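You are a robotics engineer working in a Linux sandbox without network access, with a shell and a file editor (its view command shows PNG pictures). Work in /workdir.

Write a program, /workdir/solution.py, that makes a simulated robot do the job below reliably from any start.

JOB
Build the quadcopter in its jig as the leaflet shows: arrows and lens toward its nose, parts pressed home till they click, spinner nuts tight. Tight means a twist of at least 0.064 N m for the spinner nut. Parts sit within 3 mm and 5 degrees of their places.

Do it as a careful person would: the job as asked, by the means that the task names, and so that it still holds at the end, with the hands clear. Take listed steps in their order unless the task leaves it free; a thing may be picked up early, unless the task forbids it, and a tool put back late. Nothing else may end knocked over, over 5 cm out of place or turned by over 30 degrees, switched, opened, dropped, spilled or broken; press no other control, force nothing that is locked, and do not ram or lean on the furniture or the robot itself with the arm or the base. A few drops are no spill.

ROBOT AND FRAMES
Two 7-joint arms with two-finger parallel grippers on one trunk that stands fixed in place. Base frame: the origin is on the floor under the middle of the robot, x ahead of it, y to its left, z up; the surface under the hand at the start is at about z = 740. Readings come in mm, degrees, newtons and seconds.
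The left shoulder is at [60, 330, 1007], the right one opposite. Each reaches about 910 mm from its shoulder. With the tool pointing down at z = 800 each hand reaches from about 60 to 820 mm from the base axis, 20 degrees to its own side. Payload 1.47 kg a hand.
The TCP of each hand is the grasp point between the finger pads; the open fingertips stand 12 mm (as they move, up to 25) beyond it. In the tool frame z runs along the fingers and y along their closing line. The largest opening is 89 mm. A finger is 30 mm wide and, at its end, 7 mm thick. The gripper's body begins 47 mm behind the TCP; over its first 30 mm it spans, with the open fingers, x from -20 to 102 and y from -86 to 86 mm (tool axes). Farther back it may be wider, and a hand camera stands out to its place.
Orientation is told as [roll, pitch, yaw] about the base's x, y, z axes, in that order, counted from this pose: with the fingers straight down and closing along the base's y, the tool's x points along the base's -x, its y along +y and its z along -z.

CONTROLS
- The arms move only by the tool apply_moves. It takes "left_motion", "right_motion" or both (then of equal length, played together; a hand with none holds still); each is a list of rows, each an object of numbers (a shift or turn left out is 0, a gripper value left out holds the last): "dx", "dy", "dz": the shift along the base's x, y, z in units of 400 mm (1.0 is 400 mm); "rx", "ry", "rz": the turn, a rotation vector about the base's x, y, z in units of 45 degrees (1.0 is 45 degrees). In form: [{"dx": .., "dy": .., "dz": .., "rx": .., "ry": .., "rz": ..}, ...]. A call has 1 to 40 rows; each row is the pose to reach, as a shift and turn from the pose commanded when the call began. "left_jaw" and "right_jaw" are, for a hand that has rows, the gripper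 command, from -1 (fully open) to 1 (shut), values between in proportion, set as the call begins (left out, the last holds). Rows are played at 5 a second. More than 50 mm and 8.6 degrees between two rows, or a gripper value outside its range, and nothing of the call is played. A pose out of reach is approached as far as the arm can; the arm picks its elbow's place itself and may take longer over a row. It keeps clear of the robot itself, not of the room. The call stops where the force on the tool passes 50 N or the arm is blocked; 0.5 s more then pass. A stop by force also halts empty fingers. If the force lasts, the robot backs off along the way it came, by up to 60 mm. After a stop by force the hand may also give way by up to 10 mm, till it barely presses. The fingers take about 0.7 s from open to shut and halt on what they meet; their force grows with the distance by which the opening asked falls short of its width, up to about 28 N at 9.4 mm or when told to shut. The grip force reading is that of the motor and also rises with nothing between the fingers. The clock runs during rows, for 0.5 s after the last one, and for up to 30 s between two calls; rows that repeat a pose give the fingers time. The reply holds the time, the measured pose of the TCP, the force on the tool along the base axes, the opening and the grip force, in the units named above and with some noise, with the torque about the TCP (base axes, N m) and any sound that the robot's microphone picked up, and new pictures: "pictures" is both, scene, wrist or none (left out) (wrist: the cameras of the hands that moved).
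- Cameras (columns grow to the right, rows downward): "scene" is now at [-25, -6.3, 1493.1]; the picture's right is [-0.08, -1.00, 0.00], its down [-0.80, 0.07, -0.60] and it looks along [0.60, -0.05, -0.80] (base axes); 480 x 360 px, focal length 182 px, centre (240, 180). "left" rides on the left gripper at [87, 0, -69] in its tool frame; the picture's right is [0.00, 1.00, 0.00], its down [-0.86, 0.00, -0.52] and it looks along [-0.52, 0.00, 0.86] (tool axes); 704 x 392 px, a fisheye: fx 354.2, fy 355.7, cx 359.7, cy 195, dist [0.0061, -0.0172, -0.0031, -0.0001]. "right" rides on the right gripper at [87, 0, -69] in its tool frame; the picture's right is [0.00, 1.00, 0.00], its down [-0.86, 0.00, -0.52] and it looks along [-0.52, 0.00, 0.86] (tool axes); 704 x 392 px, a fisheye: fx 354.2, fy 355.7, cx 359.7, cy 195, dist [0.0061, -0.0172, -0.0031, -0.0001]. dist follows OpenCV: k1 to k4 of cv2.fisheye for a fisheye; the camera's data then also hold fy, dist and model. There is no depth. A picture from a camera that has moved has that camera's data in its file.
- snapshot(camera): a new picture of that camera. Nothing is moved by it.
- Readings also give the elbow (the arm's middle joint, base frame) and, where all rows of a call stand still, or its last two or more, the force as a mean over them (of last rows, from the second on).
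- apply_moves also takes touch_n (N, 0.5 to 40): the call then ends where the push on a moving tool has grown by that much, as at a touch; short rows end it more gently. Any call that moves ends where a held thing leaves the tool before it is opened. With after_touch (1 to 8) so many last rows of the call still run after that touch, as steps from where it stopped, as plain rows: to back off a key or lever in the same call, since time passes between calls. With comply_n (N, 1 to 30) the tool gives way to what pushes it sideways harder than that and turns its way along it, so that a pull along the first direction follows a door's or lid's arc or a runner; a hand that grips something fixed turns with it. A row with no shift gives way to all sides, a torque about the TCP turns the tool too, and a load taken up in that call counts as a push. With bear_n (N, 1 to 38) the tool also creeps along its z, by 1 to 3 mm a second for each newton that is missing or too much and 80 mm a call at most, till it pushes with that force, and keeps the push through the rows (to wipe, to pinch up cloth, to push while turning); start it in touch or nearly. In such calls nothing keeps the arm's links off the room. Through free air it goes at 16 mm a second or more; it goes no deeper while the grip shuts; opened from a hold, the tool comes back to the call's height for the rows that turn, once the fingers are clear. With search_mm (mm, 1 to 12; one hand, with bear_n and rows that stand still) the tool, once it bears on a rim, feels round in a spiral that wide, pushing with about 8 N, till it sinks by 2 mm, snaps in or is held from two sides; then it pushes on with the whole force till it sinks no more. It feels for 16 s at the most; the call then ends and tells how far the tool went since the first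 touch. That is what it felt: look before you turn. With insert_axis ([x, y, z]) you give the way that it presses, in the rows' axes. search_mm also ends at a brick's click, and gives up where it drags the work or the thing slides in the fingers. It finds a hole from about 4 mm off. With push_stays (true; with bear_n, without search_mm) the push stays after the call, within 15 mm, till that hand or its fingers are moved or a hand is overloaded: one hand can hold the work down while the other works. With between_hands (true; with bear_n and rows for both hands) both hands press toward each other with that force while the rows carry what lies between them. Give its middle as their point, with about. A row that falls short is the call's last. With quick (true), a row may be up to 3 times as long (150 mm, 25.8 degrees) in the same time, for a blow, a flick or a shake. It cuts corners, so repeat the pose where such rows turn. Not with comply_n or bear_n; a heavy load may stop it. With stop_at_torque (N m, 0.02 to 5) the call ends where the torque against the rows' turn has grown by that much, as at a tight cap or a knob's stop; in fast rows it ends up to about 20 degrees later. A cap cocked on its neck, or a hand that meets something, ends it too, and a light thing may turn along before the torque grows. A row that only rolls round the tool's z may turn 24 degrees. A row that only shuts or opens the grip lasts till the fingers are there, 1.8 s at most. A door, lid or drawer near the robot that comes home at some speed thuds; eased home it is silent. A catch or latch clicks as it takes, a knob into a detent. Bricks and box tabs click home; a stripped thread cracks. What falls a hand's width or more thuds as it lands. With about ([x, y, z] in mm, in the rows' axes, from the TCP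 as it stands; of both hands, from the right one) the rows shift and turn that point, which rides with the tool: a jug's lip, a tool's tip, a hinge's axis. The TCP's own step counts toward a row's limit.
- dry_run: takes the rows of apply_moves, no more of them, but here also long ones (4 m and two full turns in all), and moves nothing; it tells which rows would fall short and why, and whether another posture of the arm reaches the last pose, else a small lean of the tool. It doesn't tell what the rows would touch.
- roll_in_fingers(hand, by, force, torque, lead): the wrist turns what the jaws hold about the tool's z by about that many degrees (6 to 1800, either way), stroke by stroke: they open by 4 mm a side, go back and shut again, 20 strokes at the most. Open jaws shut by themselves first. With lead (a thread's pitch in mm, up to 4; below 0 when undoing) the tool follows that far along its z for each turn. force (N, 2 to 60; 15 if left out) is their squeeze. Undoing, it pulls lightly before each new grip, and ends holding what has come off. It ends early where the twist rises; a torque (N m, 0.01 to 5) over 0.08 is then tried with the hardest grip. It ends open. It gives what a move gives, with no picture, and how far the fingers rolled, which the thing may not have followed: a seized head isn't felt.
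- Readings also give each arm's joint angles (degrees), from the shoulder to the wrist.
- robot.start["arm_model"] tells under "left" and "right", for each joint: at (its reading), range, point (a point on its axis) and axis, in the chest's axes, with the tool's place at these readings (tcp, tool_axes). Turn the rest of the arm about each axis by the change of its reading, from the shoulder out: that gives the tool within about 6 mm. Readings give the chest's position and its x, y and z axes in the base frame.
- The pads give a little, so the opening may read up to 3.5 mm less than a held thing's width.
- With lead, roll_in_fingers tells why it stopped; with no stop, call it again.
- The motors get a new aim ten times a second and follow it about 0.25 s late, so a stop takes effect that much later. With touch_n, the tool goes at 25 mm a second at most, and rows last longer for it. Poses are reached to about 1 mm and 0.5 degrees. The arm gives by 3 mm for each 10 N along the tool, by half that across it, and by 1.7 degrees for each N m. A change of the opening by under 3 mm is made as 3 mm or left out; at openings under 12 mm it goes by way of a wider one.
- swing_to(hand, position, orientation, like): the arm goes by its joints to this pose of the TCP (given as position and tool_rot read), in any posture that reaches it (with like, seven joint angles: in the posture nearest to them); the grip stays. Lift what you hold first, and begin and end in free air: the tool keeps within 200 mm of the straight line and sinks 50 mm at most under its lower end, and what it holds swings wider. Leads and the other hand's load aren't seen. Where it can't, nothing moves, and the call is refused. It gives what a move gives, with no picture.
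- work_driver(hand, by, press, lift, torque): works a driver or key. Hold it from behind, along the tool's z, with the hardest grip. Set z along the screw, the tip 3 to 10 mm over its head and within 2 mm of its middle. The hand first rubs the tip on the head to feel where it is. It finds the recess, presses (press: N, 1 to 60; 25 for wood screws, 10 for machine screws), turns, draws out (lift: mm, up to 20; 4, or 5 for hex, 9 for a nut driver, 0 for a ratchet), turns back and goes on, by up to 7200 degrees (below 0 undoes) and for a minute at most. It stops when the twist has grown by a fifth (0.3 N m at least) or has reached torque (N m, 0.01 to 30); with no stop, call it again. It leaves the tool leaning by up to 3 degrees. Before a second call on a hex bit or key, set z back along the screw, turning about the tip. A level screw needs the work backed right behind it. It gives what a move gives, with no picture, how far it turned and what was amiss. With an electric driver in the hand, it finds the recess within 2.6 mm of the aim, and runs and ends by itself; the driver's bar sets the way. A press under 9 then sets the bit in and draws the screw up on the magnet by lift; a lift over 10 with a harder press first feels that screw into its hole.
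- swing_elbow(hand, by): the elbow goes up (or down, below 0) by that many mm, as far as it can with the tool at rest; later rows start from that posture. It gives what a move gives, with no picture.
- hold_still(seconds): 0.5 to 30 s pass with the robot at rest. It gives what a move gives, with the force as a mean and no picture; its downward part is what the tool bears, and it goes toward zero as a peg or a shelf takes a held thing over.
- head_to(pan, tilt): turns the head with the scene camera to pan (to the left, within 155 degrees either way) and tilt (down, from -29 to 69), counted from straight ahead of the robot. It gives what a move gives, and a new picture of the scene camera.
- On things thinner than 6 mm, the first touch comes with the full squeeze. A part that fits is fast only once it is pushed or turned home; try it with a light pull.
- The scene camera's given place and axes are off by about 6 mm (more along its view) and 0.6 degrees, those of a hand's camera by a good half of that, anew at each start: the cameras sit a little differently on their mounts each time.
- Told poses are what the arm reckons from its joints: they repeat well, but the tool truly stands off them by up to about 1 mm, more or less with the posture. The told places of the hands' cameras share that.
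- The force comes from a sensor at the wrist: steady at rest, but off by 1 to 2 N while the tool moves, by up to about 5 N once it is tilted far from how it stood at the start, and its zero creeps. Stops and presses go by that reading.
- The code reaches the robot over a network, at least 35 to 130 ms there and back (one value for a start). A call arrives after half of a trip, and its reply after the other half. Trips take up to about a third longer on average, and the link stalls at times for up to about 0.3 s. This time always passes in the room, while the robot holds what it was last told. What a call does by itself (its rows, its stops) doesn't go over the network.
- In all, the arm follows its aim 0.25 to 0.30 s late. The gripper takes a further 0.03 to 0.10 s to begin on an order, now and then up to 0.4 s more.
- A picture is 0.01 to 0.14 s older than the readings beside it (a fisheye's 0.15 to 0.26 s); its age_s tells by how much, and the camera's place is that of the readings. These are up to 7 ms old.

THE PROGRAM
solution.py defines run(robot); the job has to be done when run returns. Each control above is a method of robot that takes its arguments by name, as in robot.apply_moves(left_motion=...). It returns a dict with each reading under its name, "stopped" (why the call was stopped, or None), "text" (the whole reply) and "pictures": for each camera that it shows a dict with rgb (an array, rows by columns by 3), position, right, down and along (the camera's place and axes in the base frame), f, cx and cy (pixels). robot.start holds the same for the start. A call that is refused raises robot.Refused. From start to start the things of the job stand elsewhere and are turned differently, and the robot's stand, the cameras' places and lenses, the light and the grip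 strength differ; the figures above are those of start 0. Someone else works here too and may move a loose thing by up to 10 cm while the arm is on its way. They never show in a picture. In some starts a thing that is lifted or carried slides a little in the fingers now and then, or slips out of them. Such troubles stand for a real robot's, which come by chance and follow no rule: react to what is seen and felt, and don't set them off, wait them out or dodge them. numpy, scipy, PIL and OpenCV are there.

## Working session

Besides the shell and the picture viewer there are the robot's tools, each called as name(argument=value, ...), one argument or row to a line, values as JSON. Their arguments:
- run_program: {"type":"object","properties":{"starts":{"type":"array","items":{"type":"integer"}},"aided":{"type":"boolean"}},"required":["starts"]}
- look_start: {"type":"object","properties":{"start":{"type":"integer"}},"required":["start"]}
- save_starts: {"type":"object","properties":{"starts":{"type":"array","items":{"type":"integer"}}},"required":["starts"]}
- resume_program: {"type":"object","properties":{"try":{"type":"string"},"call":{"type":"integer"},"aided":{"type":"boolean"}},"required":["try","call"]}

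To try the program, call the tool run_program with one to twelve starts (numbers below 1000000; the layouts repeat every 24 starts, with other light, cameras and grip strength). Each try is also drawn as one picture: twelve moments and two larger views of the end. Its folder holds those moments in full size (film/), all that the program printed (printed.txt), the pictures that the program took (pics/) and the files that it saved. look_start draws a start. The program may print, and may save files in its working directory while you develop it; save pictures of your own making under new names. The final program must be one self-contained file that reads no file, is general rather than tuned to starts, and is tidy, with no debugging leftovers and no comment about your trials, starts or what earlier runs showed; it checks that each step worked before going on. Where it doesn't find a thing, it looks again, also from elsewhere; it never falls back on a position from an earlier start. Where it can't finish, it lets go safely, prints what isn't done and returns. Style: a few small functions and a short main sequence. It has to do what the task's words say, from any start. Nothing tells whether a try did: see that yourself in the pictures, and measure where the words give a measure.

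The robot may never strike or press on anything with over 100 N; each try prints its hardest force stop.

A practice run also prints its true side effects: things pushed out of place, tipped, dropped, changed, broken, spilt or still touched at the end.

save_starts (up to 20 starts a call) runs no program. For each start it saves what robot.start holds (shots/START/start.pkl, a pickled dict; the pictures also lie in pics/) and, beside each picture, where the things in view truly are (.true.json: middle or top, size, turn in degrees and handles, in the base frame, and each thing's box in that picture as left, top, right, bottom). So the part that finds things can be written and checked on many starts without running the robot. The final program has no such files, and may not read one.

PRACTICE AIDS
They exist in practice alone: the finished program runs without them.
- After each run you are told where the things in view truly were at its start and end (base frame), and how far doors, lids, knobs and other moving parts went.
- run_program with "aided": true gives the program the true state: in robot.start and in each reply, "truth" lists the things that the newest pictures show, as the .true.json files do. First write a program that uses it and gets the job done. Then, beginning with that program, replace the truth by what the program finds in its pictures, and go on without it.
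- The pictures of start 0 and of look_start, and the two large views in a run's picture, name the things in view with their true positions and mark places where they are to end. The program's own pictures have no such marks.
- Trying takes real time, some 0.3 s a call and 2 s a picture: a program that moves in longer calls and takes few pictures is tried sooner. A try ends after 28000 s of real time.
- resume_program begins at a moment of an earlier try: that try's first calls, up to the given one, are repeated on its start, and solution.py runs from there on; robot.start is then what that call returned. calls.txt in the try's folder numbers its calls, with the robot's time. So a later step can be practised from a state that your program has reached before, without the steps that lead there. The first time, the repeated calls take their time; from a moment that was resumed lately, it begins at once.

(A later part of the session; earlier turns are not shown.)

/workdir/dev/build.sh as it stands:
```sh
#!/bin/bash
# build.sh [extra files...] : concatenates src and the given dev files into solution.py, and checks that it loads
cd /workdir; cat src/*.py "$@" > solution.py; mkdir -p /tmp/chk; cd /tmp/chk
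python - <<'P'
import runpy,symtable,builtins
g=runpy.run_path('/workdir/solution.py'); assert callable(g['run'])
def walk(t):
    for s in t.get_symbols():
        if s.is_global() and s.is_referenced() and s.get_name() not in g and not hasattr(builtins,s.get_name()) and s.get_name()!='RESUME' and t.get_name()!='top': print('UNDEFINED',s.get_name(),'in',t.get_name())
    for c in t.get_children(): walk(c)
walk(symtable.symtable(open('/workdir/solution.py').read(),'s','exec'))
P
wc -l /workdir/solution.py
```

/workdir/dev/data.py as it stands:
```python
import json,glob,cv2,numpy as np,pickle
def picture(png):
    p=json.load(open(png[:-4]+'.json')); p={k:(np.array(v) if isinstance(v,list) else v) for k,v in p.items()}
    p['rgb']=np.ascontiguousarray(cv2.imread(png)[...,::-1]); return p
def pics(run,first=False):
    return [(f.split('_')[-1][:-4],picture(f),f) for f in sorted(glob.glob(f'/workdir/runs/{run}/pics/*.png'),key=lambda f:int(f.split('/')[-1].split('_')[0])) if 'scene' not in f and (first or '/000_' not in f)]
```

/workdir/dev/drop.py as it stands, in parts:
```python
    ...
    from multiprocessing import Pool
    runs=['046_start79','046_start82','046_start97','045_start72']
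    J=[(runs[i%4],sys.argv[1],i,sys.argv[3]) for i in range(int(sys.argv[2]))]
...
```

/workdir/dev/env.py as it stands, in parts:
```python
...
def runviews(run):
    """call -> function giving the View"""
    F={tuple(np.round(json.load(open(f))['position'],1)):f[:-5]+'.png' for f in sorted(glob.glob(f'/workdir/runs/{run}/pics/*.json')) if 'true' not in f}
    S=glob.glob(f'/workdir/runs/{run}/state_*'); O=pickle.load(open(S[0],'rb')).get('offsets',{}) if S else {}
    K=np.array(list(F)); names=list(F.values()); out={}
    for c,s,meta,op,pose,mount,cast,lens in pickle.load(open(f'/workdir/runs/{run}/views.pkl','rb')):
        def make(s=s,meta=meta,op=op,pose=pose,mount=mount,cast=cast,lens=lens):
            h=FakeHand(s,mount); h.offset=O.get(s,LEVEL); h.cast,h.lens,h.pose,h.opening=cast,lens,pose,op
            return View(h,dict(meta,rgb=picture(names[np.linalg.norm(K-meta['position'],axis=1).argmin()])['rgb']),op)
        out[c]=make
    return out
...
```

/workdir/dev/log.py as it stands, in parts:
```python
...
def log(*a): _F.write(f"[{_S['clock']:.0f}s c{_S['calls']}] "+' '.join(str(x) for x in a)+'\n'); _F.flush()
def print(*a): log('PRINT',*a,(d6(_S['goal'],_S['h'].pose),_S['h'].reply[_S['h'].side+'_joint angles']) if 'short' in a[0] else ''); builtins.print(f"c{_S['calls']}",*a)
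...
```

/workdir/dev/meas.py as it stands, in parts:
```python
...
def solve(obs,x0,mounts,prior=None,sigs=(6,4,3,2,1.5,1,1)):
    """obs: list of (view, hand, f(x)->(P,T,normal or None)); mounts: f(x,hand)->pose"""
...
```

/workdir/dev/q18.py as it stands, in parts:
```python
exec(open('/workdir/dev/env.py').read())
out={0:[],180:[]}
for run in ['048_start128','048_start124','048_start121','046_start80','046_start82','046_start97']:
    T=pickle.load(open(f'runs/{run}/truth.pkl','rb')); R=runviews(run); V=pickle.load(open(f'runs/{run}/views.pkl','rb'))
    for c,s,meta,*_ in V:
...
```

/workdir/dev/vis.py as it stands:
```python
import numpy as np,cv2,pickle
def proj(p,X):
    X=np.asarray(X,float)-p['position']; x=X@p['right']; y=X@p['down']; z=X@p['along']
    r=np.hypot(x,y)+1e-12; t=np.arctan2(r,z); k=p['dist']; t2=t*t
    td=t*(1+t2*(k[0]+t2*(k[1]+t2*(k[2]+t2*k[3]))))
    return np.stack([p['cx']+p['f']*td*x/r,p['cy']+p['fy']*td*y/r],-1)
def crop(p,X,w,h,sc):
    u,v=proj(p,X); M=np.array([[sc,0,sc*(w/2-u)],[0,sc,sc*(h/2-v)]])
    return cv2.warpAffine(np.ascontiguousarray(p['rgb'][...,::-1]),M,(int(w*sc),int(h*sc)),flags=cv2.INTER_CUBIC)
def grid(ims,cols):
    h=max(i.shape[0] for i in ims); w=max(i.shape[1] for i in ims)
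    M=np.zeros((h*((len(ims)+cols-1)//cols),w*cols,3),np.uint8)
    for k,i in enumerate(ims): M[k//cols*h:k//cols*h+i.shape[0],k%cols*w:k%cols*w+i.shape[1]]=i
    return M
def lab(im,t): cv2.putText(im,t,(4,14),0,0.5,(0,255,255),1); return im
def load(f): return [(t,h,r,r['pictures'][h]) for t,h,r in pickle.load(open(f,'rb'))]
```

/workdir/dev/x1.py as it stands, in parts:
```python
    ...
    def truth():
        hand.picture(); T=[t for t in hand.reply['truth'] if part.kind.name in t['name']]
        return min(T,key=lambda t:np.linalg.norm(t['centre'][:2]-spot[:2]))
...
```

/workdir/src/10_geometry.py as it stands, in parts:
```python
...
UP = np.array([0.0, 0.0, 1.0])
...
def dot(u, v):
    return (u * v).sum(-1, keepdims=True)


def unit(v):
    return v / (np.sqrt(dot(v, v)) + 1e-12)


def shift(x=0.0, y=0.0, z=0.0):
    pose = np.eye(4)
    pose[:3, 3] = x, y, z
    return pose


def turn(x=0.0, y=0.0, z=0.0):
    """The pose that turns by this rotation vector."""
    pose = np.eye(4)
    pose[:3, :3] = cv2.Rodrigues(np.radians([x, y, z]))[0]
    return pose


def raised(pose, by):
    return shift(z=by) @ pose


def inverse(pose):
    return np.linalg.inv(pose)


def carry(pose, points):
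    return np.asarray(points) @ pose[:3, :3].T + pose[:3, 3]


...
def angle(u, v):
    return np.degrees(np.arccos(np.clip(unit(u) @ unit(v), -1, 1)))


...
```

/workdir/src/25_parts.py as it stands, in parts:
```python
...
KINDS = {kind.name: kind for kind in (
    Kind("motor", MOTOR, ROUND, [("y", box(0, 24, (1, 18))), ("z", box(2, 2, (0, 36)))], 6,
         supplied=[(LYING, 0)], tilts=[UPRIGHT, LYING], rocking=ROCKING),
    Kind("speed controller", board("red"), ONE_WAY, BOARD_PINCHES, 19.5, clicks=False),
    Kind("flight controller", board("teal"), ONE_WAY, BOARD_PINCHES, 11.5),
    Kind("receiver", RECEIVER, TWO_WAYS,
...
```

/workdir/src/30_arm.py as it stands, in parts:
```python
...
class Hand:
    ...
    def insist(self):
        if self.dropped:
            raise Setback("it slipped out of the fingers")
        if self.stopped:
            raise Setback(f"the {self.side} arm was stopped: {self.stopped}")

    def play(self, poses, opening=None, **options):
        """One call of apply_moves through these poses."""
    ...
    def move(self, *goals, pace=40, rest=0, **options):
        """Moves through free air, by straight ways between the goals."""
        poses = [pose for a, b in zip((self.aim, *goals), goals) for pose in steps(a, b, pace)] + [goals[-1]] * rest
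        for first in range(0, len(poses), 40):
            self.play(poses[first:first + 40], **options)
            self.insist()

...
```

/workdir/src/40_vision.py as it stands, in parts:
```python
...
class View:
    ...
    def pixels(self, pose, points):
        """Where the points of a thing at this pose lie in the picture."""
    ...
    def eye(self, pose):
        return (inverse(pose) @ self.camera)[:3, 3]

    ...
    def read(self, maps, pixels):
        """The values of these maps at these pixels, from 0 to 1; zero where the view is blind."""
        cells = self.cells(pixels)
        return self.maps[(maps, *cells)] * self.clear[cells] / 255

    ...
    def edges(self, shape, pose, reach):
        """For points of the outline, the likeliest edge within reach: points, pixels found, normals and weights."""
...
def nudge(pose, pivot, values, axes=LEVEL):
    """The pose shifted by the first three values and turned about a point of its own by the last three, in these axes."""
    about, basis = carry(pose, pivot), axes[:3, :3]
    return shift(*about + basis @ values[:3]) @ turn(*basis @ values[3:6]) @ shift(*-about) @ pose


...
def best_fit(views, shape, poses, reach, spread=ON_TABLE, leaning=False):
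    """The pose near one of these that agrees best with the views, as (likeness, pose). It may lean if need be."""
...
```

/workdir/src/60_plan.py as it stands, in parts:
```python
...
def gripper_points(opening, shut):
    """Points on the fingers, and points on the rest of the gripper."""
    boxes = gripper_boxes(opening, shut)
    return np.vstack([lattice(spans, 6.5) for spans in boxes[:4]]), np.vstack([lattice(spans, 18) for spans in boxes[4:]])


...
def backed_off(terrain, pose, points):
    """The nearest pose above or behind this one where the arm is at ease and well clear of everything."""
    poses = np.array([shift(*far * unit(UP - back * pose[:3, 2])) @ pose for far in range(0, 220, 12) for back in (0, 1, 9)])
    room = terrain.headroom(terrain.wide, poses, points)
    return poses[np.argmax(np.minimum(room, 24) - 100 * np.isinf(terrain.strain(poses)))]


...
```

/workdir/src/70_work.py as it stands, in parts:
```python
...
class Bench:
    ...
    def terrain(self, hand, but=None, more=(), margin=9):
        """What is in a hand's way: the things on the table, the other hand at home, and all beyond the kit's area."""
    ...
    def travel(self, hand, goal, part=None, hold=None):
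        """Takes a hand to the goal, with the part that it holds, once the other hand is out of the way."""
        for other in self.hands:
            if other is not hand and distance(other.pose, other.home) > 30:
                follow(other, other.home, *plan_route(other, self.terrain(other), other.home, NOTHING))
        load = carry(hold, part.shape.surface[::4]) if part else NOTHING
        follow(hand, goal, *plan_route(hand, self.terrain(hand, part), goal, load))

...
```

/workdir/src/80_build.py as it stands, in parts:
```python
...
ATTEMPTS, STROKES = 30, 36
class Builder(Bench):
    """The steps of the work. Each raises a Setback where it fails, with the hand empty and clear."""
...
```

View /workdir/v/a.png

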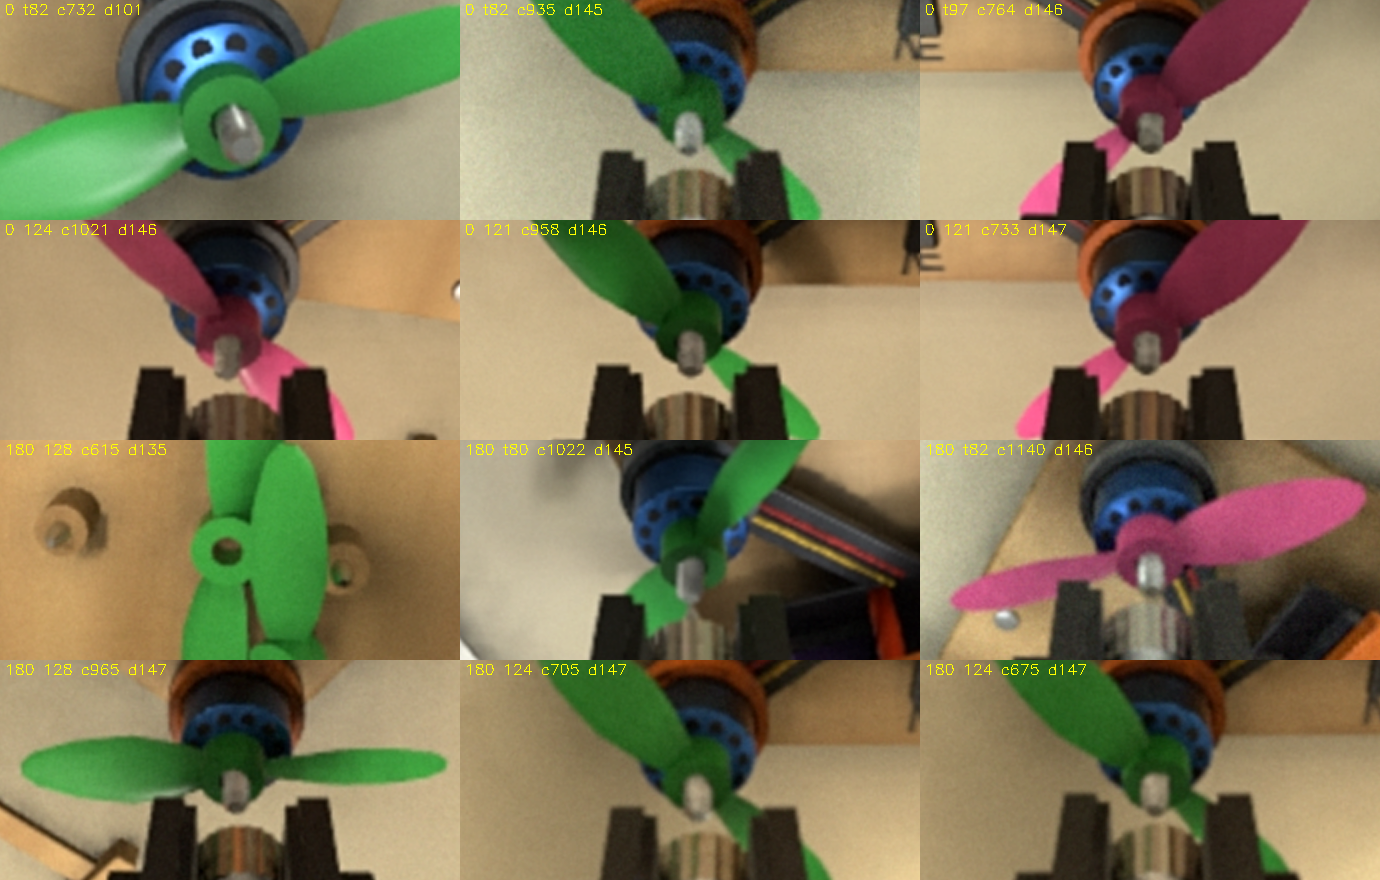

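```bash
cd /workdir; cat > dev/q19.py <<'E'
import pickle,glob,sys,json,numpy as np
for n in range(24):
    try: d=json.load(open(f'shots/{n}/pics/000_scene.true.json'))
    except Exception: print(n,'none'); continue
    print(n,[(t['name'][0],t['tilt'],int(t['centre'][2])) for t in d['things'] if 'prop' in t['name']],end=' | ')
    for r in sorted(glob.glob('runs/04[4568]_*')):
        if int(r.split('start')[1])%24!=n: continue
        try: T=pickle.load(open(r+'/truth.pkl','rb'))
        except Exception: continue
        last={}
        for c,t in T.items():
            for x in t or []:
                if 'prop' in x['name'] and 790<x['centre'][2]<794: last[x['name'][0],round(x['centre'][0]/60),round(x['centre'][1]/60)]=x['tilt']
        print(r[5:8]+':'+r.split('start')[1],' '.join(f'{k[0]}{v}' for k,v in sorted(last.items())),end='; ')
    print()
E
python dev/q19.py
```

```text
0 [('g', 0, 750), ('p', 89, 753), ('g', 180, 750), ('p', 0, 750)] | 045:72 g0 g180 p180 p0; 
1 [('g', 89, 753), ('p', 180, 750), ('g', 0, 750), ('p', 0, 760)] | 045:73 g0 g0 g3 p0 p3 p180; 046:97 g0 g0 p0 p180; 048:121 g0 g0 p0 p180; 
2 [('g', 0, 750), ('p', 0, 750), ('g', 0, 760), ('p', 0, 750)] | 045:74 g0 g0 p0; 046:98 g0 p0; 048:122 g0 g0 p0 p0; 
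3 [('g', 91, 753), ('p', 0, 750), ('g', 0, 750), ('p', 89, 753)] | 045:75 g0 g0 p0 p0; 
4 [('g', 180, 750), ('p', 0, 750), ('g', 0, 760), ('p', 0, 750)] | 045:76 g6 g180 g176 g0 g177 p0 p4 p3 p0; 048:124 g180 g0 p0 p0; 
5 [('g', 0, 750), ('p', 0, 750), ('g', 0, 750), ('p', 0, 750)] | 045:77 g0 g0 p0 p0; 
6 [('g', 0, 760), ('p', 0, 750), ('g', 0, 750), ('p', 0, 750)] | 045:78 g0 g0 p0 p0; 
7 [('g', 0, 750), ('p', 0, 750), ('g', 0, 750), ('p', 0, 750)] | 046:79 g0 g0 p0 p0; 
8 [('g', 180, 750), ('p', 0, 750), ('g', 34, 753), ('p', 0, 750)] | 046:80 g180 g180 p0 p0; 048:128 g180 g180 p0 p0; 
9 [('g', 0, 750), ('p', 0, 750), ('g', 0, 760), ('p', 0, 750)] | 046:81 g0 g0 p0 p180; 
10 [('g', 0, 760), ('p', 0, 760), ('g', 0, 750), ('p', 0, 750)] | 046:82 g0 g0 p0 p180; 
11 [('g', 0, 760), ('p', 91, 753), ('g', 0, 750), ('p', 0, 750)] | 046:83 g0 g0 p0 p0; 
12 [('g', 0, 750), ('p', 0, 750), ('g', 0, 760), ('p', 0, 750)] | 044:60 g0 g0 p0 p0; 
13 [('g', 0, 750), ('p', 0, 750), ('g', 0, 750), ('p', 0, 750)] | 044:61 g0 g0 p0 p0; 
14 [('g', 180, 750), ('p', 4, 750), ('g', 0, 750), ('p', 0, 750)] | 
15 [('g', 0, 760), ('p', 0, 750), ('g', 0, 750), ('p', 0, 750)] | 044:63 ; 045:87 g0 g0 p0 p0; 048:135 g0 g0 p0 p0; 
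16 [('g', 0, 750), ('p', 0, 750), ('g', 0, 750), ('p', 0, 750)] | 
17 [('g', 0, 750), ('p', 0, 750), ('g', 0, 760), ('p', 0, 750)] | 044:65 g0 g0 p0 p0; 048:137 g0 g0 p0 p0; 
18 [('g', 0, 750), ('p', 0, 750), ('g', 0, 760), ('p', 0, 750)] | 044:66 g0 g0 p0 p0; 
19 [('g', 0, 750), ('p', 0, 750), ('g', 0, 750), ('p', 0, 750)] | 044:67 g0 g0 p0 p0; 
20 [('g', 0, 760), ('p', 0, 750), ('g', 0, 750), ('p', 0, 750)] | 
21 [('g', 0, 750), ('p', 0, 750), ('g', 0, 760), ('p', 0, 750)] | 044:69 g0 g0 p0 p0; 048:141 g0 g0 p0 p0; 
22 [('g', 0, 750), ('p', 0, 750), ('g', 0, 760), ('p', 0, 750)] | 044:70 g0 g0 p0 p0; 048:142 g0 g0 p0 p0; 
23 [('g', 0, 750), ('p', 0, 750), ('g', 0, 750), ('p', 0, 750)] | 046:95 g0 g0 p0 p0; 
```

```bash
cd /workdir; cat > dev/q20.py <<'E'
exec(open('/workdir/dev/env.py').read())
res={}
for run in ['048_start128','048_start124','048_start121','046_start80','046_start82','046_start97','046_start81','045_start72']:
    T=pickle.load(open(f'runs/{run}/truth.pkl','rb')); R=runviews(run); V=pickle.load(open(f'runs/{run}/views.pkl','rb'))
    for c,s,meta,*_ in V:
        for t in T.get(c) or []:
            d=np.linalg.norm(np.array(t['centre'])-meta['position'])
            if 'propeller' in t['name'] and t['tilt'] in (0,180) and d<175 and t['centre'][2]<795 and angle(np.array(t['centre'])-meta['position'],np.array(meta['along']))<28:
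                v=R[c](); sh=KINDS[t['name']].shape
                P=[shift(*np.array(t['centre'])-4*UP)@turn(z=a) for a in range(0,180,6)]
                sc,pose=best_fit([v],sh,P,3)
                if sc<0.6: continue
                pts,px,n,w=v.edges(sh,pose,1.5); side=np.where(np.hypot(pts[:,0],pts[:,1])<6.7,0,np.sign(pts[:,0]))
                def miss(q):
                    p=pts+np.c_[0*side,side*q[3],abs(side)*q[4]]
                    return dot(v.pixels(nudge(pose,sh.middle,(q[0],q[1],0,0,0,q[2])),p)-px,n)[:,0]
                m=miss(np.zeros(5)); J=np.column_stack([(miss(e*1e-3)-m)/1e-3 for e in np.eye(5)]); q=np.zeros(5)
                for _ in range(4):
                    tr=w/(1+(m+J@q)**2); q=-np.linalg.solve(J.T*tr@J+np.eye(5)*.3,J.T*tr@m)
                res.setdefault((t['name'][0],t['tilt']),[]).append(q[3:])
for k,v in sorted(res.items()): v=np.array(v); print(k,len(v),'dy,dz',np.median(v,0),'sd',v.std(0))
E
python dev/q20.py
```

```text
('g', 0) 40 dy,dz [ 0.07 -0.18] sd [0.25 0.4 ]
('g', 180) 30 dy,dz [ 0.08 -0.23] sd [0.27 0.36]
('p', 0) 39 dy,dz [-0.11  0.06] sd [0.49 0.44]
('p', 180) 20 dy,dz [-0.1   0.19] sd [0.33 0.46]
```

```bash
cd /workdir; cat dev/q11.py | head -30; python dev/q11.py 044 045 046 048 2>&1 | tail -40
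```

```text
import re,glob,sys,numpy as np
for f in sorted(sum([glob.glob(f'runs/{r}_*/log.txt') for r in sys.argv[1:]],[])):
    L=open(f).read().split('\n'); fr=([l for l in L if '] frame [' in l] or ['frame [640 0'])[-1].split('frame [')[1].split()[:2]; fr=np.array(fr,float)
    for i,l in enumerate(L):
        if 'PRINT' in l and ('slipped out' in l or 'left the tool' in l or 'slid' in l):
            mv=[x for x in L[:i] if ' move ' in x][-1]; cl=[x for x in L[:i] if ' close ' in x][-1]; st=[x for x in L[max(0,i-4):i] if 'STOP' in x]
            ex=[x for x in L[i:i+12] if 'examine True' in x or 'INSTALL' in x]
            g=lambda s,k=0:(lambda v:(v-np.r_[fr,740]).round().astype(int))(np.array(re.findall(r'\[\s*(-?\d+\.\d*)\s+(-?\d+\.\d*)\s+(-?\d+\.\d*)\s*\]',s)[k],float))
            c=lambda s:int(re.search(r' c(\d+)\]',s)[1])
            print(f[5:16],c(l),re.search(r'move (\w+) ([a-z ]+)@',mv).group(1,2),'slid' if 'slid' in l else '','from',g(mv),'to',g(mv,1),'+calls',c(l)-c(cl),'stop',g(st[0]) if st else '-','found',g(ex[0]) if ex else None,re.search(r'tilt\d+',ex[0])[0] if ex else '', c(ex[0])-c(l) if ex else '')
044_start61 234 ('set_down', 'motor')  from [-213 -354   12] to [-246  -96    4] +calls 4 stop [-229 -210   61] found [-237 -180   18] tilt0 13
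044_start65 863 ('fit', 'nut')  from [-176 -106    9] to [-66 -74  61] +calls 4 stop [-125 -106  104] found [ -58 -107   11] tilt47 13
044_start66 1047 ('fit', 'nut')  from [-209  -64    9] to [66 74 59] +calls 24 stop [65 73 88] found [104  93   8] tilt90 10
044_start67 504 ('fit', 'antenna') slid from [  13 -450    7] to [68  0 58] +calls 13 stop - found [  16 -451    7] tilt86 0
044_start69 896 ('fit', 'nut')  from [-205 -120   16] to [ 66 -74  60] +calls 28 stop [ 66 -74  88] found [ 75 -32  21] tilt32 14
045_start73 345 ('fit', 'flight controller') slid from [-253  172    4] to [ 0  0 40] +calls 17 stop - found [-253  172    4] tilt0 0
045_start75 255 ('fit', 'motor')  from [-223 -216   18] to [ 66 -74  29] +calls 3 stop [-132 -202   72] found [-191 -221   12] tilt90 13
045_start76 223 ('set_down', 'motor')  from [ 247 -310   12] to [-208 -149   12] +calls 4 stop [ -22 -172   73] found [ -88 -109   12] tilt90 9
045_start87 532 ('fit', 'antenna') slid from [-198  118    7] to [68  0 58] +calls 15 stop - found [-199  119    7] tilt86 0
046_start81 410 ('fit', 'deck') slid from [-48 170  16] to [12  0 54] +calls 9 stop [-18 141  98] found [-16 133  11] tilt14 9
046_start81 673 ('set_down', 'deck')  from [-22 139  12] to [-264  101    8] +calls 5 stop - found [-139   55   11] tilt4 11
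046_start81 861 ('set_down', 'pink propeller')  from [  68 -187   10] to [-204    0    0] +calls 3 stop [  73 -164   82] found [ 101 -176   10] tilt1 9
046_start82 668 ('fit', 'pink propeller')  from [-209   15    4] to [66 74 48] +calls 3 stop [-164    1  120] found [-148  -16    7] tilt90 10
046_start95 953 ('set_down', 'nut')  from [-206  -93    8] to [-206  -90    2] +calls 4 stop [-223  -86   65] found [-165  -33    8] tilt90 14
046_start97 698 ('set_down', 'nut')  from [-178 -156    8] to [-213 -151    2] +calls 5 stop [-201 -150   62] found [-142 -200    8] tilt90 11
048_start12 86 ('set_down', 'motor')  from [ 102 -127   12] to [-296   -8    3] +calls 5 stop [-304    6   58] found [-333   66   18] tilt0 12
048_start12 161 ('fit', 'motor')  from [-256  -70   18] to [-66 -74  28] +calls 3 stop [-154  -89   82] found [-154  -89   18] tilt0 13
048_start12 331 ('fit', 'speed controller') slid from [ 26 278   4] to [ 0  0 31] +calls 19 stop - found [ 26 278   4] tilt0 0
048_start12 928 ('set_down', 'nut')  from [-186 -292    8] to [-254    8    2] +calls 4 stop [-182 -279   72] found [-220 -380   10] tilt0 14
048_start12 505 ('set_down', 'pink propeller')  from [ -18 -211   10] to [-215 -100    0] +calls 4 stop [-121 -148   70] found [ -77 -167   11] tilt15 9
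048_start12 632 ('set_down', 'pink propeller')  from [-213  -76    6] to [-257   58    5] +calls 3 stop [-134   22   75] found [-141    3    4] tilt1 13
048_start12 805 ('set_down', 'nut')  from [-124 -292    8] to [-195  -99    2] +calls 4 stop [-137 -205   66] found [-148 -222    8] tilt90 10
048_start14 472 ('fit', 'battery')  from [-188  158   11] to [-6  0 58] +calls 3 stop [-150  142   92] found [-136  145   11] tilt0 10
```

```bash
cd /workdir; cat > dev/stress.py <<'E'

# ---- development only: lets parts fall on the last stretch to their seats
_rng=None; P_DROP=0.4; ATTEMPTS=9
_fit=Builder.fit
def fit(b,part,move,hold):
    global _rng
    hand=move.hand
    if _rng is None: _rng=np.random.default_rng(int(abs(hand.robot.start['left_position'][0])*10))
    if not hasattr(part,'tested'):
        part.tested=True
        if _rng.random()<P_DROP:
            way=unit((move.start[:3,3]-move.end[:3,3])*(1,1,0))*_rng.uniform(0,120)+np.r_[_rng.normal(0,15,2),0]
            goal=shift(*way)@raised(move.end,part.kind.entry+12)@inverse(hold)
            goal=backed_off(b.terrain(hand,part),goal,np.vstack([*gripper_points(10*np.ceil(hand.opening/10)+10,0),carry(hold,part.shape.surface[::4])]))
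            b.travel(hand,goal,part,hold)
            log('DROP',part.kind.name,carry(inverse(b.frame.pose)@hand.pose@hold,part.shape.middle))
            hand.play([hand.aim]*4,opening=move.width+12); hand.play([hand.aim]*5,opening=0); hand.insist()
    return _fit(b,part,move,hold)
Builder.fit=fit
_persist=Builder.persist
def persist(b,part,step):
    try: _persist(b,part,step)
    except DeadEnd as e:
        print('GIVE UP',str(e))
        for p in [p for p in b.parts if p.lost or p is part]:
            if p.lost: b.parts.remove(p)
            else: p.kind=p.kind._replace(name='junk')
Builder.persist=persist
_build=Builder.build
def build(b,step):
    with suppress(ValueError): _build(b,step)
Builder.build=build
E
dev/build.sh dev/log.py dev/stress.py
```

```text
1990 /workdir/solution.py
```

run_program(
  starts=[149,150,151,153,156,160,163,167],
  aided=true,
)

```text
start 149: the program ran to its end; ended at 3489 s after 1753 calls; force stops 0; side effects: none; picture: runs/053_start149/film.png
truly, at the start (base frame, mm): green propeller middle [529.0, -304.0, 750.0], turned -89.0 degrees; pink propeller middle [626.0, -288.0, 750.0], turned -90.0 degrees; green propeller middle [573.0, -296.0, 750.0], turned -81.0 degrees; pink propeller middle [702.0, -269.0, 750.0], turned -99.0 degrees; speed controller middle [742.0, -156.0, 744.0], turned 92.0 degrees; brushless motor middle [413.0, -108.0, 752.0], turned 70.0 degrees; spinner nut middle [668.0, -477.0, 748.0], turned 38.0 degrees; brushless motor middle [691.0, -374.0, 752.0], turned 9.0 degrees; spinner nut middle [500.0, -545.0, 748.0], turned 72.0 degrees; brushless motor middle [686.0, -578.0, 752.0], turned -119.0 degrees; spinner nut middle [785.0, -398.0, 748.0], turned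 114.0 degrees; brushless motor middle [620.0, -479.0, 752.0], turned -49.0 degrees; spinner nut middle [716.0, -510.0, 748.0], turned -114.0 degrees; flight controller middle [898.0, 168.0, 744.0], turned 164.0 degrees; nose camera middle [685.0, 144.0, 750.0], turned 138.0 degrees; radio receiver middle [782.0, 179.0, 749.0], turned 39.0 degrees
truly, at the end (base frame, mm): green propeller middle [550.0, -6.0, 792.0], turned -139.0 degrees; pink propeller middle [549.0, -154.0, 792.0], turned 118.0 degrees; green propeller middle [681.0, -154.0, 792.0], turned 41.0 degrees; pink propeller middle [681.0, -6.0, 792.0], turned 138.0 degrees; speed controller middle [615.0, -80.0, 775.0], turned -90.0 degrees; brushless motor middle [549.0, -153.0, 786.0], turned 85.0 degrees; spinner nut middle [549.0, -153.0, 806.0], turned 82.0 degrees; brushless motor middle [681.0, -154.0, 786.0], turned 78.0 degrees; spinner nut middle [549.0, -5.0, 806.0], turned 35.0 degrees; brushless motor middle [681.0, -6.0, 786.0], turned -90.0 degrees; spinner nut middle [681.0, -154.0, 806.0], turned -87.0 degrees; brushless motor middle [549.0, -5.0, 786.0], turned 88.0 degrees; spinner nut middle [681.0, -6.0, 806.0], turned -14.0 degrees; flight controller middle [615.0, -80.0, 783.0], turned -90.0 degrees; nose camera middle [561.0, -80.0, 779.0], turned -90.0 degrees; top deck middle [626.0, -80.0, 799.0], turned -90.0 degrees
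c212 Trying the motor again: it slipped out of the fingers.
c292 Trying the motor again: it slipped out of the fingers.
c401 Trying the flight controller again: it slipped out of the fingers.
c528 Trying the deck again: it slipped out of the fingers.
c544 Trying the deck again: it has shifted.
c570 Trying the deck again: it did not go into its seat.
c596 Trying the deck again: it did not go into its seat.
c653 Trying the deck again: it did not go into its seat.
c693 Trying the deck again: it did not go into its seat.
c772 Trying the antenna again: it slipped out of the fingers.
c936 Trying the green propeller again: it slipped out of the fingers.
c1097 Trying the pink propeller again: it slipped out of the fingers.
c1219 Trying the nut again: it slipped out of the fingers.
c1386 Trying the nut again: it slipped out of the fingers.
c1621 Trying the nut again: it slipped out of the fingers.
c1755 The quadcopter is built.

start 150: the program ran to its end; ended at 4265 s after 2026 calls; force stops 0; side effects: none; picture: runs/053_start150/film.png
truly, at the start (base frame, mm): green propeller middle [510.0, -135.0, 760.0], turned -94.0 degrees; pink propeller middle [621.0, -131.0, 750.0], turned -86.0 degrees; green propeller middle [570.0, -149.0, 750.0], turned -133.0 degrees; pink propeller middle [679.0, -142.0, 750.0], turned -70.0 degrees; speed controller middle [367.0, 153.0, 744.0], turned -98.0 degrees; brushless motor middle [805.0, -219.0, 752.0], turned -52.0 degrees; spinner nut middle [443.0, -4.0, 748.0], turned 153.0 degrees; brushless motor middle [652.0, -358.0, 752.0], turned -91.0 degrees; spinner nut middle [504.0, -253.0, 748.0], turned 113.0 degrees; brushless motor middle [740.0, 10.0, 752.0], turned -2.0 degrees; spinner nut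 middle [677.0, -59.0, 748.0], turned 121.0 degrees; brushless motor middle [824.0, -326.0, 752.0], turned 163.0 degrees; spinner nut middle [394.0, -220.0, 748.0], turned -133.0 degrees; flight controller middle [671.0, 323.0, 744.0], turned -157.0 degrees; nose camera middle [757.0, 158.0, 750.0], turned -151.0 degrees; radio receiver middle [705.0, 223.0, 749.0], turned -13.0 degrees
truly, at the end (base frame, mm): green propeller middle [680.0, -4.0, 792.0], turned -138.0 degrees; pink propeller middle [548.0, -4.0, 792.0], turned 139.0 degrees; green propeller middle [550.0, 145.0, 792.0], turned 41.0 degrees; pink propeller middle [681.0, 144.0, 792.0], turned -41.0 degrees; speed controller middle [615.0, 70.0, 775.0], turned -90.0 degrees; brushless motor middle [549.0, -3.0, 786.0], turned -116.0 degrees; spinner nut middle [549.0, -3.0, 806.0], turned 30.0 degrees; brushless motor middle [549.0, 145.0, 786.0], turned -149.0 degrees; spinner nut middle [681.0, 144.0, 806.0], turned 46.0 degrees; brushless motor middle [681.0, -4.0, 786.0], turned 122.0 degrees; spinner nut middle [681.0, -4.0, 806.0], turned -49.0 degrees; brushless motor middle [681.0, 144.0, 786.0], turned -79.0 degrees; spinner nut middle [549.0, 145.0, 806.0], turned -172.0 degrees; flight controller middle [615.0, 70.0, 783.0], turned -90.0 degrees; nose camera middle [561.0, 70.0, 779.0], turned -90.0 degrees; radio receiver middle [664.0, 70.0, 777.0], turned -90.0 degrees
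c132 Trying the motor again: it slipped out of the fingers.
c291 Trying the motor again: it slipped out of the fingers.
c471 Trying the camera again: it slipped out of the fingers.
c557 Trying the deck again: it slipped out of the fingers.
c566 Trying the deck again: no way to grip it was found.
c590 Trying the deck again: no way to grip it was found.
c700 GIVE UP the deck could not be fitted
c718 Trying the puck again: it slipped out of the fingers.
c830 Trying the puck again: it has shifted.
c904 Trying the puck again: it is not to be seen in its seat.
c940 Trying the puck again: it is not to be seen in its seat.
c976 Trying the puck again: it is not to be seen in its seat.
c976 GIVE UP the puck could not be fitted
c1017 Trying the antenna again: it is not to be seen in its seat.
c1052 Trying the antenna again: it is not to be seen in its seat.
c1087 Trying the antenna again: it is not to be seen in its seat.
c1142 Trying the antenna again: it is not to be seen in its seat.
c1180 Trying the antenna again: it is not to be seen in its seat.
c1219 Trying the antenna again: it is not to be seen in its seat.
c1274 Trying the antenna again: it is not to be seen in its seat.
c1274 GIVE UP the antenna could not be fitted
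c1332 Trying the green propeller again: it slipped out of the fingers.
c1910 Trying the nut again: it has shifted.
c2028 Not fitted: 1 x deck, 1 x puck, 1 x antenna.

start 151: the program ran to its end; ended at 2961 s after 1563 calls; force stops 0; side effects: none; picture: runs/053_start151/film.png
truly, at the start (base frame, mm): green propeller middle [566.0, -102.0, 750.0], turned -111.0 degrees; pink propeller middle [745.0, -107.0, 750.0], turned -94.0 degrees; green propeller middle [665.0, -106.0, 750.0], turned -115.0 degrees; pink propeller middle [696.0, -75.0, 750.0], turned -79.0 degrees; speed controller middle [523.0, 147.0, 744.0], turned -114.0 degrees; brushless motor middle [748.0, -228.0, 752.0], turned -168.0 degrees; spinner nut middle [482.0, -227.0, 748.0], turned -88.0 degrees; brushless motor middle [592.0, -179.0, 752.0], turned 99.0 degrees; spinner nut middle [518.0, 32.0, 748.0], turned 24.0 degrees; brushless motor middle [594.0, -242.0, 752.0], turned -34.0 degrees; spinner nut middle [725.0, -348.0, 748.0], turned 8.0 degrees; brushless motor middle [673.0, -256.0, 752.0], turned -28.0 degrees; spinner nut middle [374.0, -79.0, 748.0], turned -120.0 degrees; flight controller middle [742.0, 283.0, 744.0], turned -16.0 degrees; nose camera middle [677.0, 362.0, 750.0], turned 45.0 degrees; radio receiver middle [784.0, 116.0, 749.0], turned 77.0 degrees
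truly, at the end (base frame, mm): green propeller middle [599.0, 195.0, 792.0], turned -138.0 degrees; pink propeller middle [730.0, 195.0, 792.0], turned -41.0 degrees; green propeller middle [730.0, 47.0, 792.0], turned 40.0 degrees; pink propeller middle [599.0, 47.0, 792.0], turned -42.0 degrees; brushless motor middle [731.0, 46.0, 786.0], turned -155.0 degrees; spinner nut middle [731.0, 46.0, 806.0], turned 50.0 degrees; brushless motor middle [599.0, 47.0, 786.0], turned -120.0 degrees; spinner nut middle [599.0, 47.0, 806.0], turned 15.0 degrees; brushless motor middle [599.0, 195.0, 786.0], turned -36.0 degrees; spinner nut middle [731.0, 194.0, 806.0], turned 5.0 degrees; brushless motor middle [731.0, 194.0, 786.0], turned 60.0 degrees; spinner nut middle [599.0, 195.0, 806.0], turned -66.0 degrees; nose camera middle [611.0, 121.0, 779.0], turned -90.0 degrees; top deck middle [676.0, 120.0, 799.0], turned -90.0 degrees; drone battery middle [659.0, 120.0, 809.0], turned -90.0 degrees; navigation puck middle [707.0, 121.0, 806.0], turned -142.0 degrees
c119 Trying the motor again: it slipped out of the fingers.
c271 Trying the motor again: the fingers did not get hold of it.
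c372 Trying the speed controller again: it slipped out of the fingers.
c399 Trying the speed controller again: it slipped out of the fingers.
c455 Trying the flight controller again: it slipped out of the fingers.
c624 Trying the deck again: it slipped out of the fingers.
c753 Trying the battery again: it slipped out of the fingers.
c797 Trying the battery again: it slipped out of the fingers.
c981 Trying the green propeller again: it slipped out of the fingers.
c1094 Trying the nut again: it does not lie where it was expected.
c1565 The quadcopter is built.

start 153: the program did not end by itself; ended at 1554 s after 786 calls; force stops 0; side effects: none; picture: runs/053_start153/film.png
truly, at the start (base frame, mm): green propeller middle [521.0, -179.0, 750.0], turned -82.0 degrees; pink propeller middle [597.0, -163.0, 750.0], turned -94.0 degrees; green propeller middle [560.0, -185.0, 760.0], turned -88.0 degrees; pink propeller middle [683.0, -167.0, 750.0], turned -101.0 degrees; speed controller middle [500.0, 272.0, 744.0], turned 105.0 degrees; brushless motor middle [429.0, -77.0, 752.0], turned -58.0 degrees; spinner nut middle [644.0, -268.0, 748.0], turned -49.0 degrees; brushless motor middle [541.0, -280.0, 752.0], turned 45.0 degrees; spinner nut middle [885.0, -216.0, 748.0], turned 22.0 degrees; brushless motor middle [824.0, -416.0, 752.0], turned -35.0 degrees; spinner nut middle [456.0, -138.0, 748.0], turned -69.0 degrees; brushless motor middle [411.0, -256.0, 752.0], turned -93.0 degrees; spinner nut middle [612.0, -429.0, 748.0], turned -3.0 degrees; flight controller middle [755.0, 84.0, 744.0], turned 177.0 degrees; nose camera middle [618.0, 270.0, 750.0], turned 180.0 degrees; radio receiver middle [784.0, 321.0, 749.0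], turned -94.0 degrees
truly, at the end (base frame, mm): green propeller middle [521.0, -179.0, 750.0], turned -82.0 degrees; pink propeller middle [597.0, -163.0, 750.0], turned -94.0 degrees; green propeller middle [560.0, -185.0, 760.0], turned -88.0 degrees; pink propeller middle [683.0, -167.0, 750.0], turned -101.0 degrees; speed controller middle [614.0, 20.0, 775.0], turned -90.0 degrees; brushless motor middle [549.0, -54.0, 786.0], turned -66.0 degrees; spinner nut middle [644.0, -268.0, 748.0], turned -49.0 degrees; brushless motor middle [681.0, -54.0, 786.0], turned 123.0 degrees; spinner nut middle [885.0, -216.0, 748.0], turned 22.0 degrees; brushless motor middle [681.0, 94.0, 786.0], turned 158.0 degrees; spinner nut middle [456.0, -138.0, 748.0], turned -69.0 degrees; brushless motor middle [549.0, 94.0, 786.0], turned -150.0 degrees; spinner nut middle [612.0, -429.0, 748.0], turned -3.0 degrees; flight controller middle [615.0, 20.0, 783.0], turned -90.0 degrees; nose camera middle [561.0, 20.0, 779.0], turned -90.0 degrees; top deck middle [626.0, 20.0, 799.0], turned -90.0 degrees
c120 Trying the motor again: it slipped out of the fingers.
c249 Trying the motor again: it slipped out of the fingers.
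c345 Trying the motor again: it slipped out of the fingers.
c422 Trying the speed controller again: it slipped out of the fingers.
c572 Trying the camera again: it slipped out of the fingers.
c653 Trying the puck again: it slipped out of the fingers.

start 156: the program ran to its end; ended at 3104 s after 1595 calls; force stops 0; side effects: none; picture: runs/053_start156/film.png
truly, at the start (base frame, mm): green propeller middle [525.0, -69.0, 750.0], turned -90.0 degrees; pink propeller middle [598.0, -99.0, 750.0], turned -94.0 degrees; green propeller middle [560.0, -85.0, 760.0], turned -88.0 degrees; pink propeller middle [670.0, -77.0, 750.0], turned -76.0 degrees; speed controller middle [731.0, 215.0, 744.0], turned -129.0 degrees; brushless motor middle [646.0, -318.0, 752.0], turned -158.0 degrees; spinner nut middle [735.0, 32.0, 748.0], turned 46.0 degrees; brushless motor middle [708.0, -215.0, 752.0], turned 138.0 degrees; spinner nut middle [778.0, -156.0, 748.0], turned -176.0 degrees; brushless motor middle [621.0, -215.0, 752.0], turned -38.0 degrees; spinner nut middle [468.0, -328.0, 748.0], turned 123.0 degrees; brushless motor middle [765.0, -284.0, 752.0], turned 94.0 degrees; spinner nut middle [343.0, -202.0, 748.0], turned 74.0 degrees; flight controller middle [412.0, 118.0, 744.0], turned -38.0 degrees; nose camera middle [693.0, 437.0, 750.0], turned 60.0 degrees; radio receiver middle [474.0, 85.0, 749.0], turned -162.0 degrees
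truly, at the end (base frame, mm): green propeller middle [549.0, 193.0, 792.0], turned -155.0 degrees; pink propeller middle [549.0, 45.0, 792.0], turned 138.0 degrees; green propeller middle [680.0, 46.0, 792.0], turned 41.0 degrees; pink propeller middle [680.0, 193.0, 792.0], turned 141.0 degrees; brushless motor middle [549.0, 194.0, 786.0], turned -125.0 degrees; spinner nut middle [549.0, 194.0, 806.0], turned 68.0 degrees; brushless motor middle [681.0, 46.0, 786.0], turned -162.0 degrees; spinner nut middle [681.0, 46.0, 806.0], turned 90.0 degrees; brushless motor middle [549.0, 46.0, 786.0], turned 156.0 degrees; spinner nut middle [681.0, 194.0, 806.0], turned 132.0 degrees; brushless motor middle [681.0, 194.0, 786.0], turned -107.0 degrees; spinner nut middle [549.0, 46.0, 806.0], turned -112.0 degrees; nose camera middle [561.0, 120.0, 779.0], turned -90.0 degrees; top deck middle [626.0, 120.0, 799.0], turned -90.0 degrees; drone battery middle [609.0, 120.0, 809.0], turned -90.0 degrees; navigation puck middle [657.0, 120.0, 806.0], turned 43.0 degrees
c152 Trying the motor again: it slipped out of the fingers.
c284 Trying the motor again: it slipped out of the fingers.
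c440 Trying the flight controller again: it slipped out of the fingers.
c467 Trying the flight controller again: the fingers did not get hold of it.
c567 Trying the camera again: it slipped out of the fingers.
c652 Trying the puck again: it slipped out of the fingers.
c731 Trying the battery again: it slipped out of the fingers.
c826 Trying the green propeller again: it slipped out of the fingers.
c906 Trying the green propeller again: it slipped out of the fingers.
c999 Trying the pink propeller again: it slipped out of the fingers.
c1070 Trying the nut again: it has shifted.
c1107 Trying the nut again: it slipped out of the fingers.
c1395 Trying the nut again: it slipped out of the fingers.
c1597 The quadcopter is built.

start 160: the program ran to its end; ended at 3019 s after 1539 calls; force stops 0; side effects: none; picture: runs/053_start160/film.png
truly, at the start (base frame, mm): green propeller middle [524.0, -122.0, 750.0], turned -96.0 degrees; pink propeller middle [623.0, -139.0, 750.0], turned -93.0 degrees; green propeller middle [573.0, -123.0, 750.0], turned -87.0 degrees; pink propeller middle [645.0, -119.0, 750.0], turned -89.0 degrees; speed controller middle [689.0, 280.0, 744.0], turned 83.0 degrees; brushless motor middle [501.0, -364.0, 752.0], turned 168.0 degrees; spinner nut middle [420.0, -151.0, 748.0], turned 62.0 degrees; brushless motor middle [654.0, -342.0, 752.0], turned -40.0 degrees; spinner nut middle [562.0, -234.0, 748.0], turned 156.0 degrees; brushless motor middle [335.0, -145.0, 752.0], turned -164.0 degrees; spinner nut middle [614.0, -289.0, 748.0], turned -116.0 degrees; brushless motor middle [430.0, -67.0, 752.0], turned 65.0 degrees; spinner nut middle [825.0, -185.0, 748.0], turned -121.0 degrees; flight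 controller middle [475.0, 79.0, 744.0], turned -128.0 degrees; nose camera middle [680.0, 219.0, 750.0], turned -32.0 degrees; radio receiver middle [750.0, -10.0, 749.0], turned 66.0 degrees
truly, at the end (base frame, mm): green propeller middle [549.0, 144.0, 792.0], turned 41.0 degrees; pink propeller middle [711.0, 95.0, 749.0], turned 171.0 degrees; green propeller middle [681.0, -3.0, 792.0], turned 41.0 degrees; pink propeller middle [549.0, -3.0, 792.0], turned 140.0 degrees; speed controller middle [615.0, 71.0, 775.0], turned -90.0 degrees; brushless motor middle [681.0, 144.0, 786.0], turned -37.0 degrees; spinner nut middle [549.0, -3.0, 806.0], turned -13.0 degrees; brushless motor middle [681.0, -4.0, 786.0], turned 106.0 degrees; spinner nut middle [549.0, 145.0, 806.0], turned 146.0 degrees; brushless motor middle [549.0, 145.0, 786.0], turned 137.0 degrees; spinner nut middle [681.0, 144.0, 806.0], turned -149.0 degrees; brushless motor middle [549.0, -3.0, 786.0], turned 100.0 degrees; spinner nut middle [681.0, -4.0, 806.0], turned -60.0 degrees; flight controller middle [615.0, 70.0, 783.0], turned -90.0 degrees; nose camera middle [561.0, 70.0, 779.0], turned -90.0 degrees; top deck middle [626.0, 70.0, 799.0], turned -90.0 degrees
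c101 Trying the motor again: it does not lie where it was expected.
c128 Trying the motor again: it slipped out of the fingers.
c363 Trying the flight controller again: it slipped out of the fingers.
c614 Trying the battery again: it slipped out of the fingers.
c786 Trying the green propeller again: it slipped out of the fingers.
c905 Trying the pink propeller again: it slipped out of the fingers.
c928 Trying the pink propeller again: it slipped out of the fingers.
c1120 GIVE UP the pink propeller could not be fitted
c1157 Trying the nut again: it slipped out of the fingers.
c1541 Not fitted: 1 x pink propeller.

start 163: the program ran to its end; ended at 3045 s after 1560 calls; force stops 0; side effects: none; picture: runs/053_start163/film.png
truly, at the start (base frame, mm): green propeller middle [523.0, -271.0, 750.0], turned -88.0 degrees; pink propeller middle [621.0, -272.0, 750.0], turned -91.0 degrees; green propeller middle [572.0, -289.0, 750.0], turned -78.0 degrees; pink propeller middle [703.0, -295.0, 750.0], turned -69.0 degrees; speed controller middle [687.0, 209.0, 744.0], turned 129.0 degrees; brushless motor middle [834.0, -378.0, 752.0], turned 171.0 degrees; spinner nut middle [726.0, -394.0, 748.0], turned 73.0 degrees; brushless motor middle [386.0, -442.0, 752.0], turned 105.0 degrees; spinner nut middle [464.0, -394.0, 748.0], turned 127.0 degrees; brushless motor middle [604.0, -450.0, 752.0], turned 119.0 degrees; spinner nut middle [522.0, -381.0, 748.0], turned -89.0 degrees; brushless motor middle [494.0, -465.0, 752.0], turned 40.0 degrees; spinner nut middle [766.0, -133.0, 748.0], turned 53.0 degrees; flight controller middle [811.0, 209.0, 744.0], turned 126.0 degrees; nose camera middle [766.0, 134.0, 750.0], turned 14.0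 degrees; radio receiver middle [701.0, 105.0, 749.0], turned 64.0 degrees
truly, at the end (base frame, mm): green propeller middle [550.0, -5.0, 792.0], turned -141.0 degrees; pink propeller middle [548.0, -153.0, 792.0], turned -42.0 degrees; green propeller middle [680.0, -154.0, 792.0], turned -140.0 degrees; pink propeller middle [681.0, -6.0, 792.0], turned -42.0 degrees; speed controller middle [614.0, -80.0, 775.0], turned -90.0 degrees; brushless motor middle [681.0, -154.0, 786.0], turned 39.0 degrees; spinner nut middle [681.0, -6.0, 806.0], turned -23.0 degrees; brushless motor middle [549.0, -6.0, 786.0], turned -118.0 degrees; spinner nut middle [549.0, -6.0, 806.0], turned 170.0 degrees; brushless motor middle [549.0, -154.0, 786.0], turned 102.0 degrees; spinner nut middle [549.0, -154.0, 806.0], turned 69.0 degrees; brushless motor middle [681.0, -6.0, 786.0], turned 141.0 degrees; spinner nut middle [681.0, -154.0, 806.0], turned -147.0 degrees; flight controller middle [615.0, -80.0, 783.0], turned -90.0 degrees; nose camera middle [561.0, -80.0, 779.0], turned -90.0 degrees; top deck middle [626.0, -80.0, 799.0], turned -90.0 degrees
c86 Trying the motor again: it does not lie where it was expected.
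c181 Trying the motor again: no clear way was found for the left hand.
c253 Trying the motor again: it slipped out of the fingers.
c436 Trying the receiver again: no clear way was found for the left hand.
c580 Trying the antenna again: it slipped out of the fingers.
c633 Trying the battery again: it slipped out of the fingers.
c730 Trying the pink propeller again: it slipped out of the fingers.
c843 Trying the green propeller again: it slipped out of the fingers.
c947 Trying the green propeller again: it slipped out of the fingers.
c1075 Trying the nut again: it slipped out of the fingers.
c1267 Trying the nut again: it slipped out of the fingers.
c1562 The quadcopter is built.

start 167: the program ran to its end; ended at 3135 s after 1634 calls; force stops 0; side effects: none; picture: runs/053_start167/film.png
truly, at the start (base frame, mm): green propeller middle [524.0, -139.0, 750.0], turned -87.0 degrees; pink propeller middle [622.0, -126.0, 750.0], turned -85.0 degrees; green propeller middle [571.0, -140.0, 750.0], turned -109.0 degrees; pink propeller middle [693.0, -129.0, 750.0], turned -59.0 degrees; speed controller middle [746.0, 98.0, 744.0], turned -17.0 degrees; brushless motor middle [414.0, 36.0, 752.0], turned -127.0 degrees; spinner nut middle [485.0, -17.0, 748.0], turned 49.0 degrees; brushless motor middle [447.0, -341.0, 752.0], turned -35.0 degrees; spinner nut middle [702.0, -262.0, 748.0], turned 141.0 degrees; brushless motor middle [641.0, -342.0, 752.0], turned 37.0 degrees; spinner nut middle [475.0, -163.0, 748.0], turned 167.0 degrees; brushless motor middle [506.0, -310.0, 752.0], turned 49.0 degrees; spinner nut middle [610.0, -251.0, 748.0], turned 69.0 degrees; flight controller middle [466.0, 133.0, 744.0], turned -53.0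 degrees; nose camera middle [487.0, 383.0, 750.0], turned 179.0 degrees; radio receiver middle [673.0, 412.0, 749.0], turned 51.0 degrees
truly, at the end (base frame, mm): green propeller middle [549.0, 144.0, 792.0], turned 29.0 degrees; pink propeller middle [549.0, -4.0, 792.0], turned 137.0 degrees; green propeller middle [680.0, -3.0, 792.0], turned 44.0 degrees; pink propeller middle [680.0, 144.0, 792.0], turned -40.0 degrees; speed controller middle [614.0, 70.0, 775.0], turned -90.0 degrees; brushless motor middle [549.0, -4.0, 786.0], turned 126.0 degrees; spinner nut middle [549.0, -4.0, 806.0], turned 47.0 degrees; brushless motor middle [681.0, 144.0, 786.0], turned 45.0 degrees; spinner nut middle [681.0, 144.0, 806.0], turned 67.0 degrees; brushless motor middle [681.0, -4.0, 786.0], turned 127.0 degrees; spinner nut middle [681.0, -4.0, 806.0], turned 12.0 degrees; brushless motor middle [549.0, 144.0, 786.0], turned 54.0 degrees; spinner nut middle [549.0, 144.0, 806.0], turned 95.0 degrees; nose camera middle [561.0, 70.0, 779.0], turned -90.0 degrees; top deck middle [626.0, 70.0, 799.0], turned -90.0 degrees; drone battery middle [609.0, 70.0, 809.0], turned 90.0 degrees
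c114 Trying the motor again: it does not lie where it was expected.
c241 Trying the motor again: it slipped out of the fingers.
c316 Trying the motor again: it slipped out of the fingers.
c444 Trying the receiver again: it slipped out of the fingers.
c533 Trying the camera again: it slipped out of the fingers.
c658 Trying the antenna again: it does not lie where it was expected.
c681 Trying the antenna again: it slipped out of the fingers.
c747 Trying the antenna again: it has slid in the fingers.
c859 Trying the pink propeller again: it slipped out of the fingers.
c1055 Trying the nut again: it has shifted.
c1111 Trying the nut again: it slipped out of the fingers.
c1336 Trying the nut again: it slipped out of the fingers.
c1484 Trying the nut again: it slipped out of the fingers.
c1636 The quadcopter is built.
```

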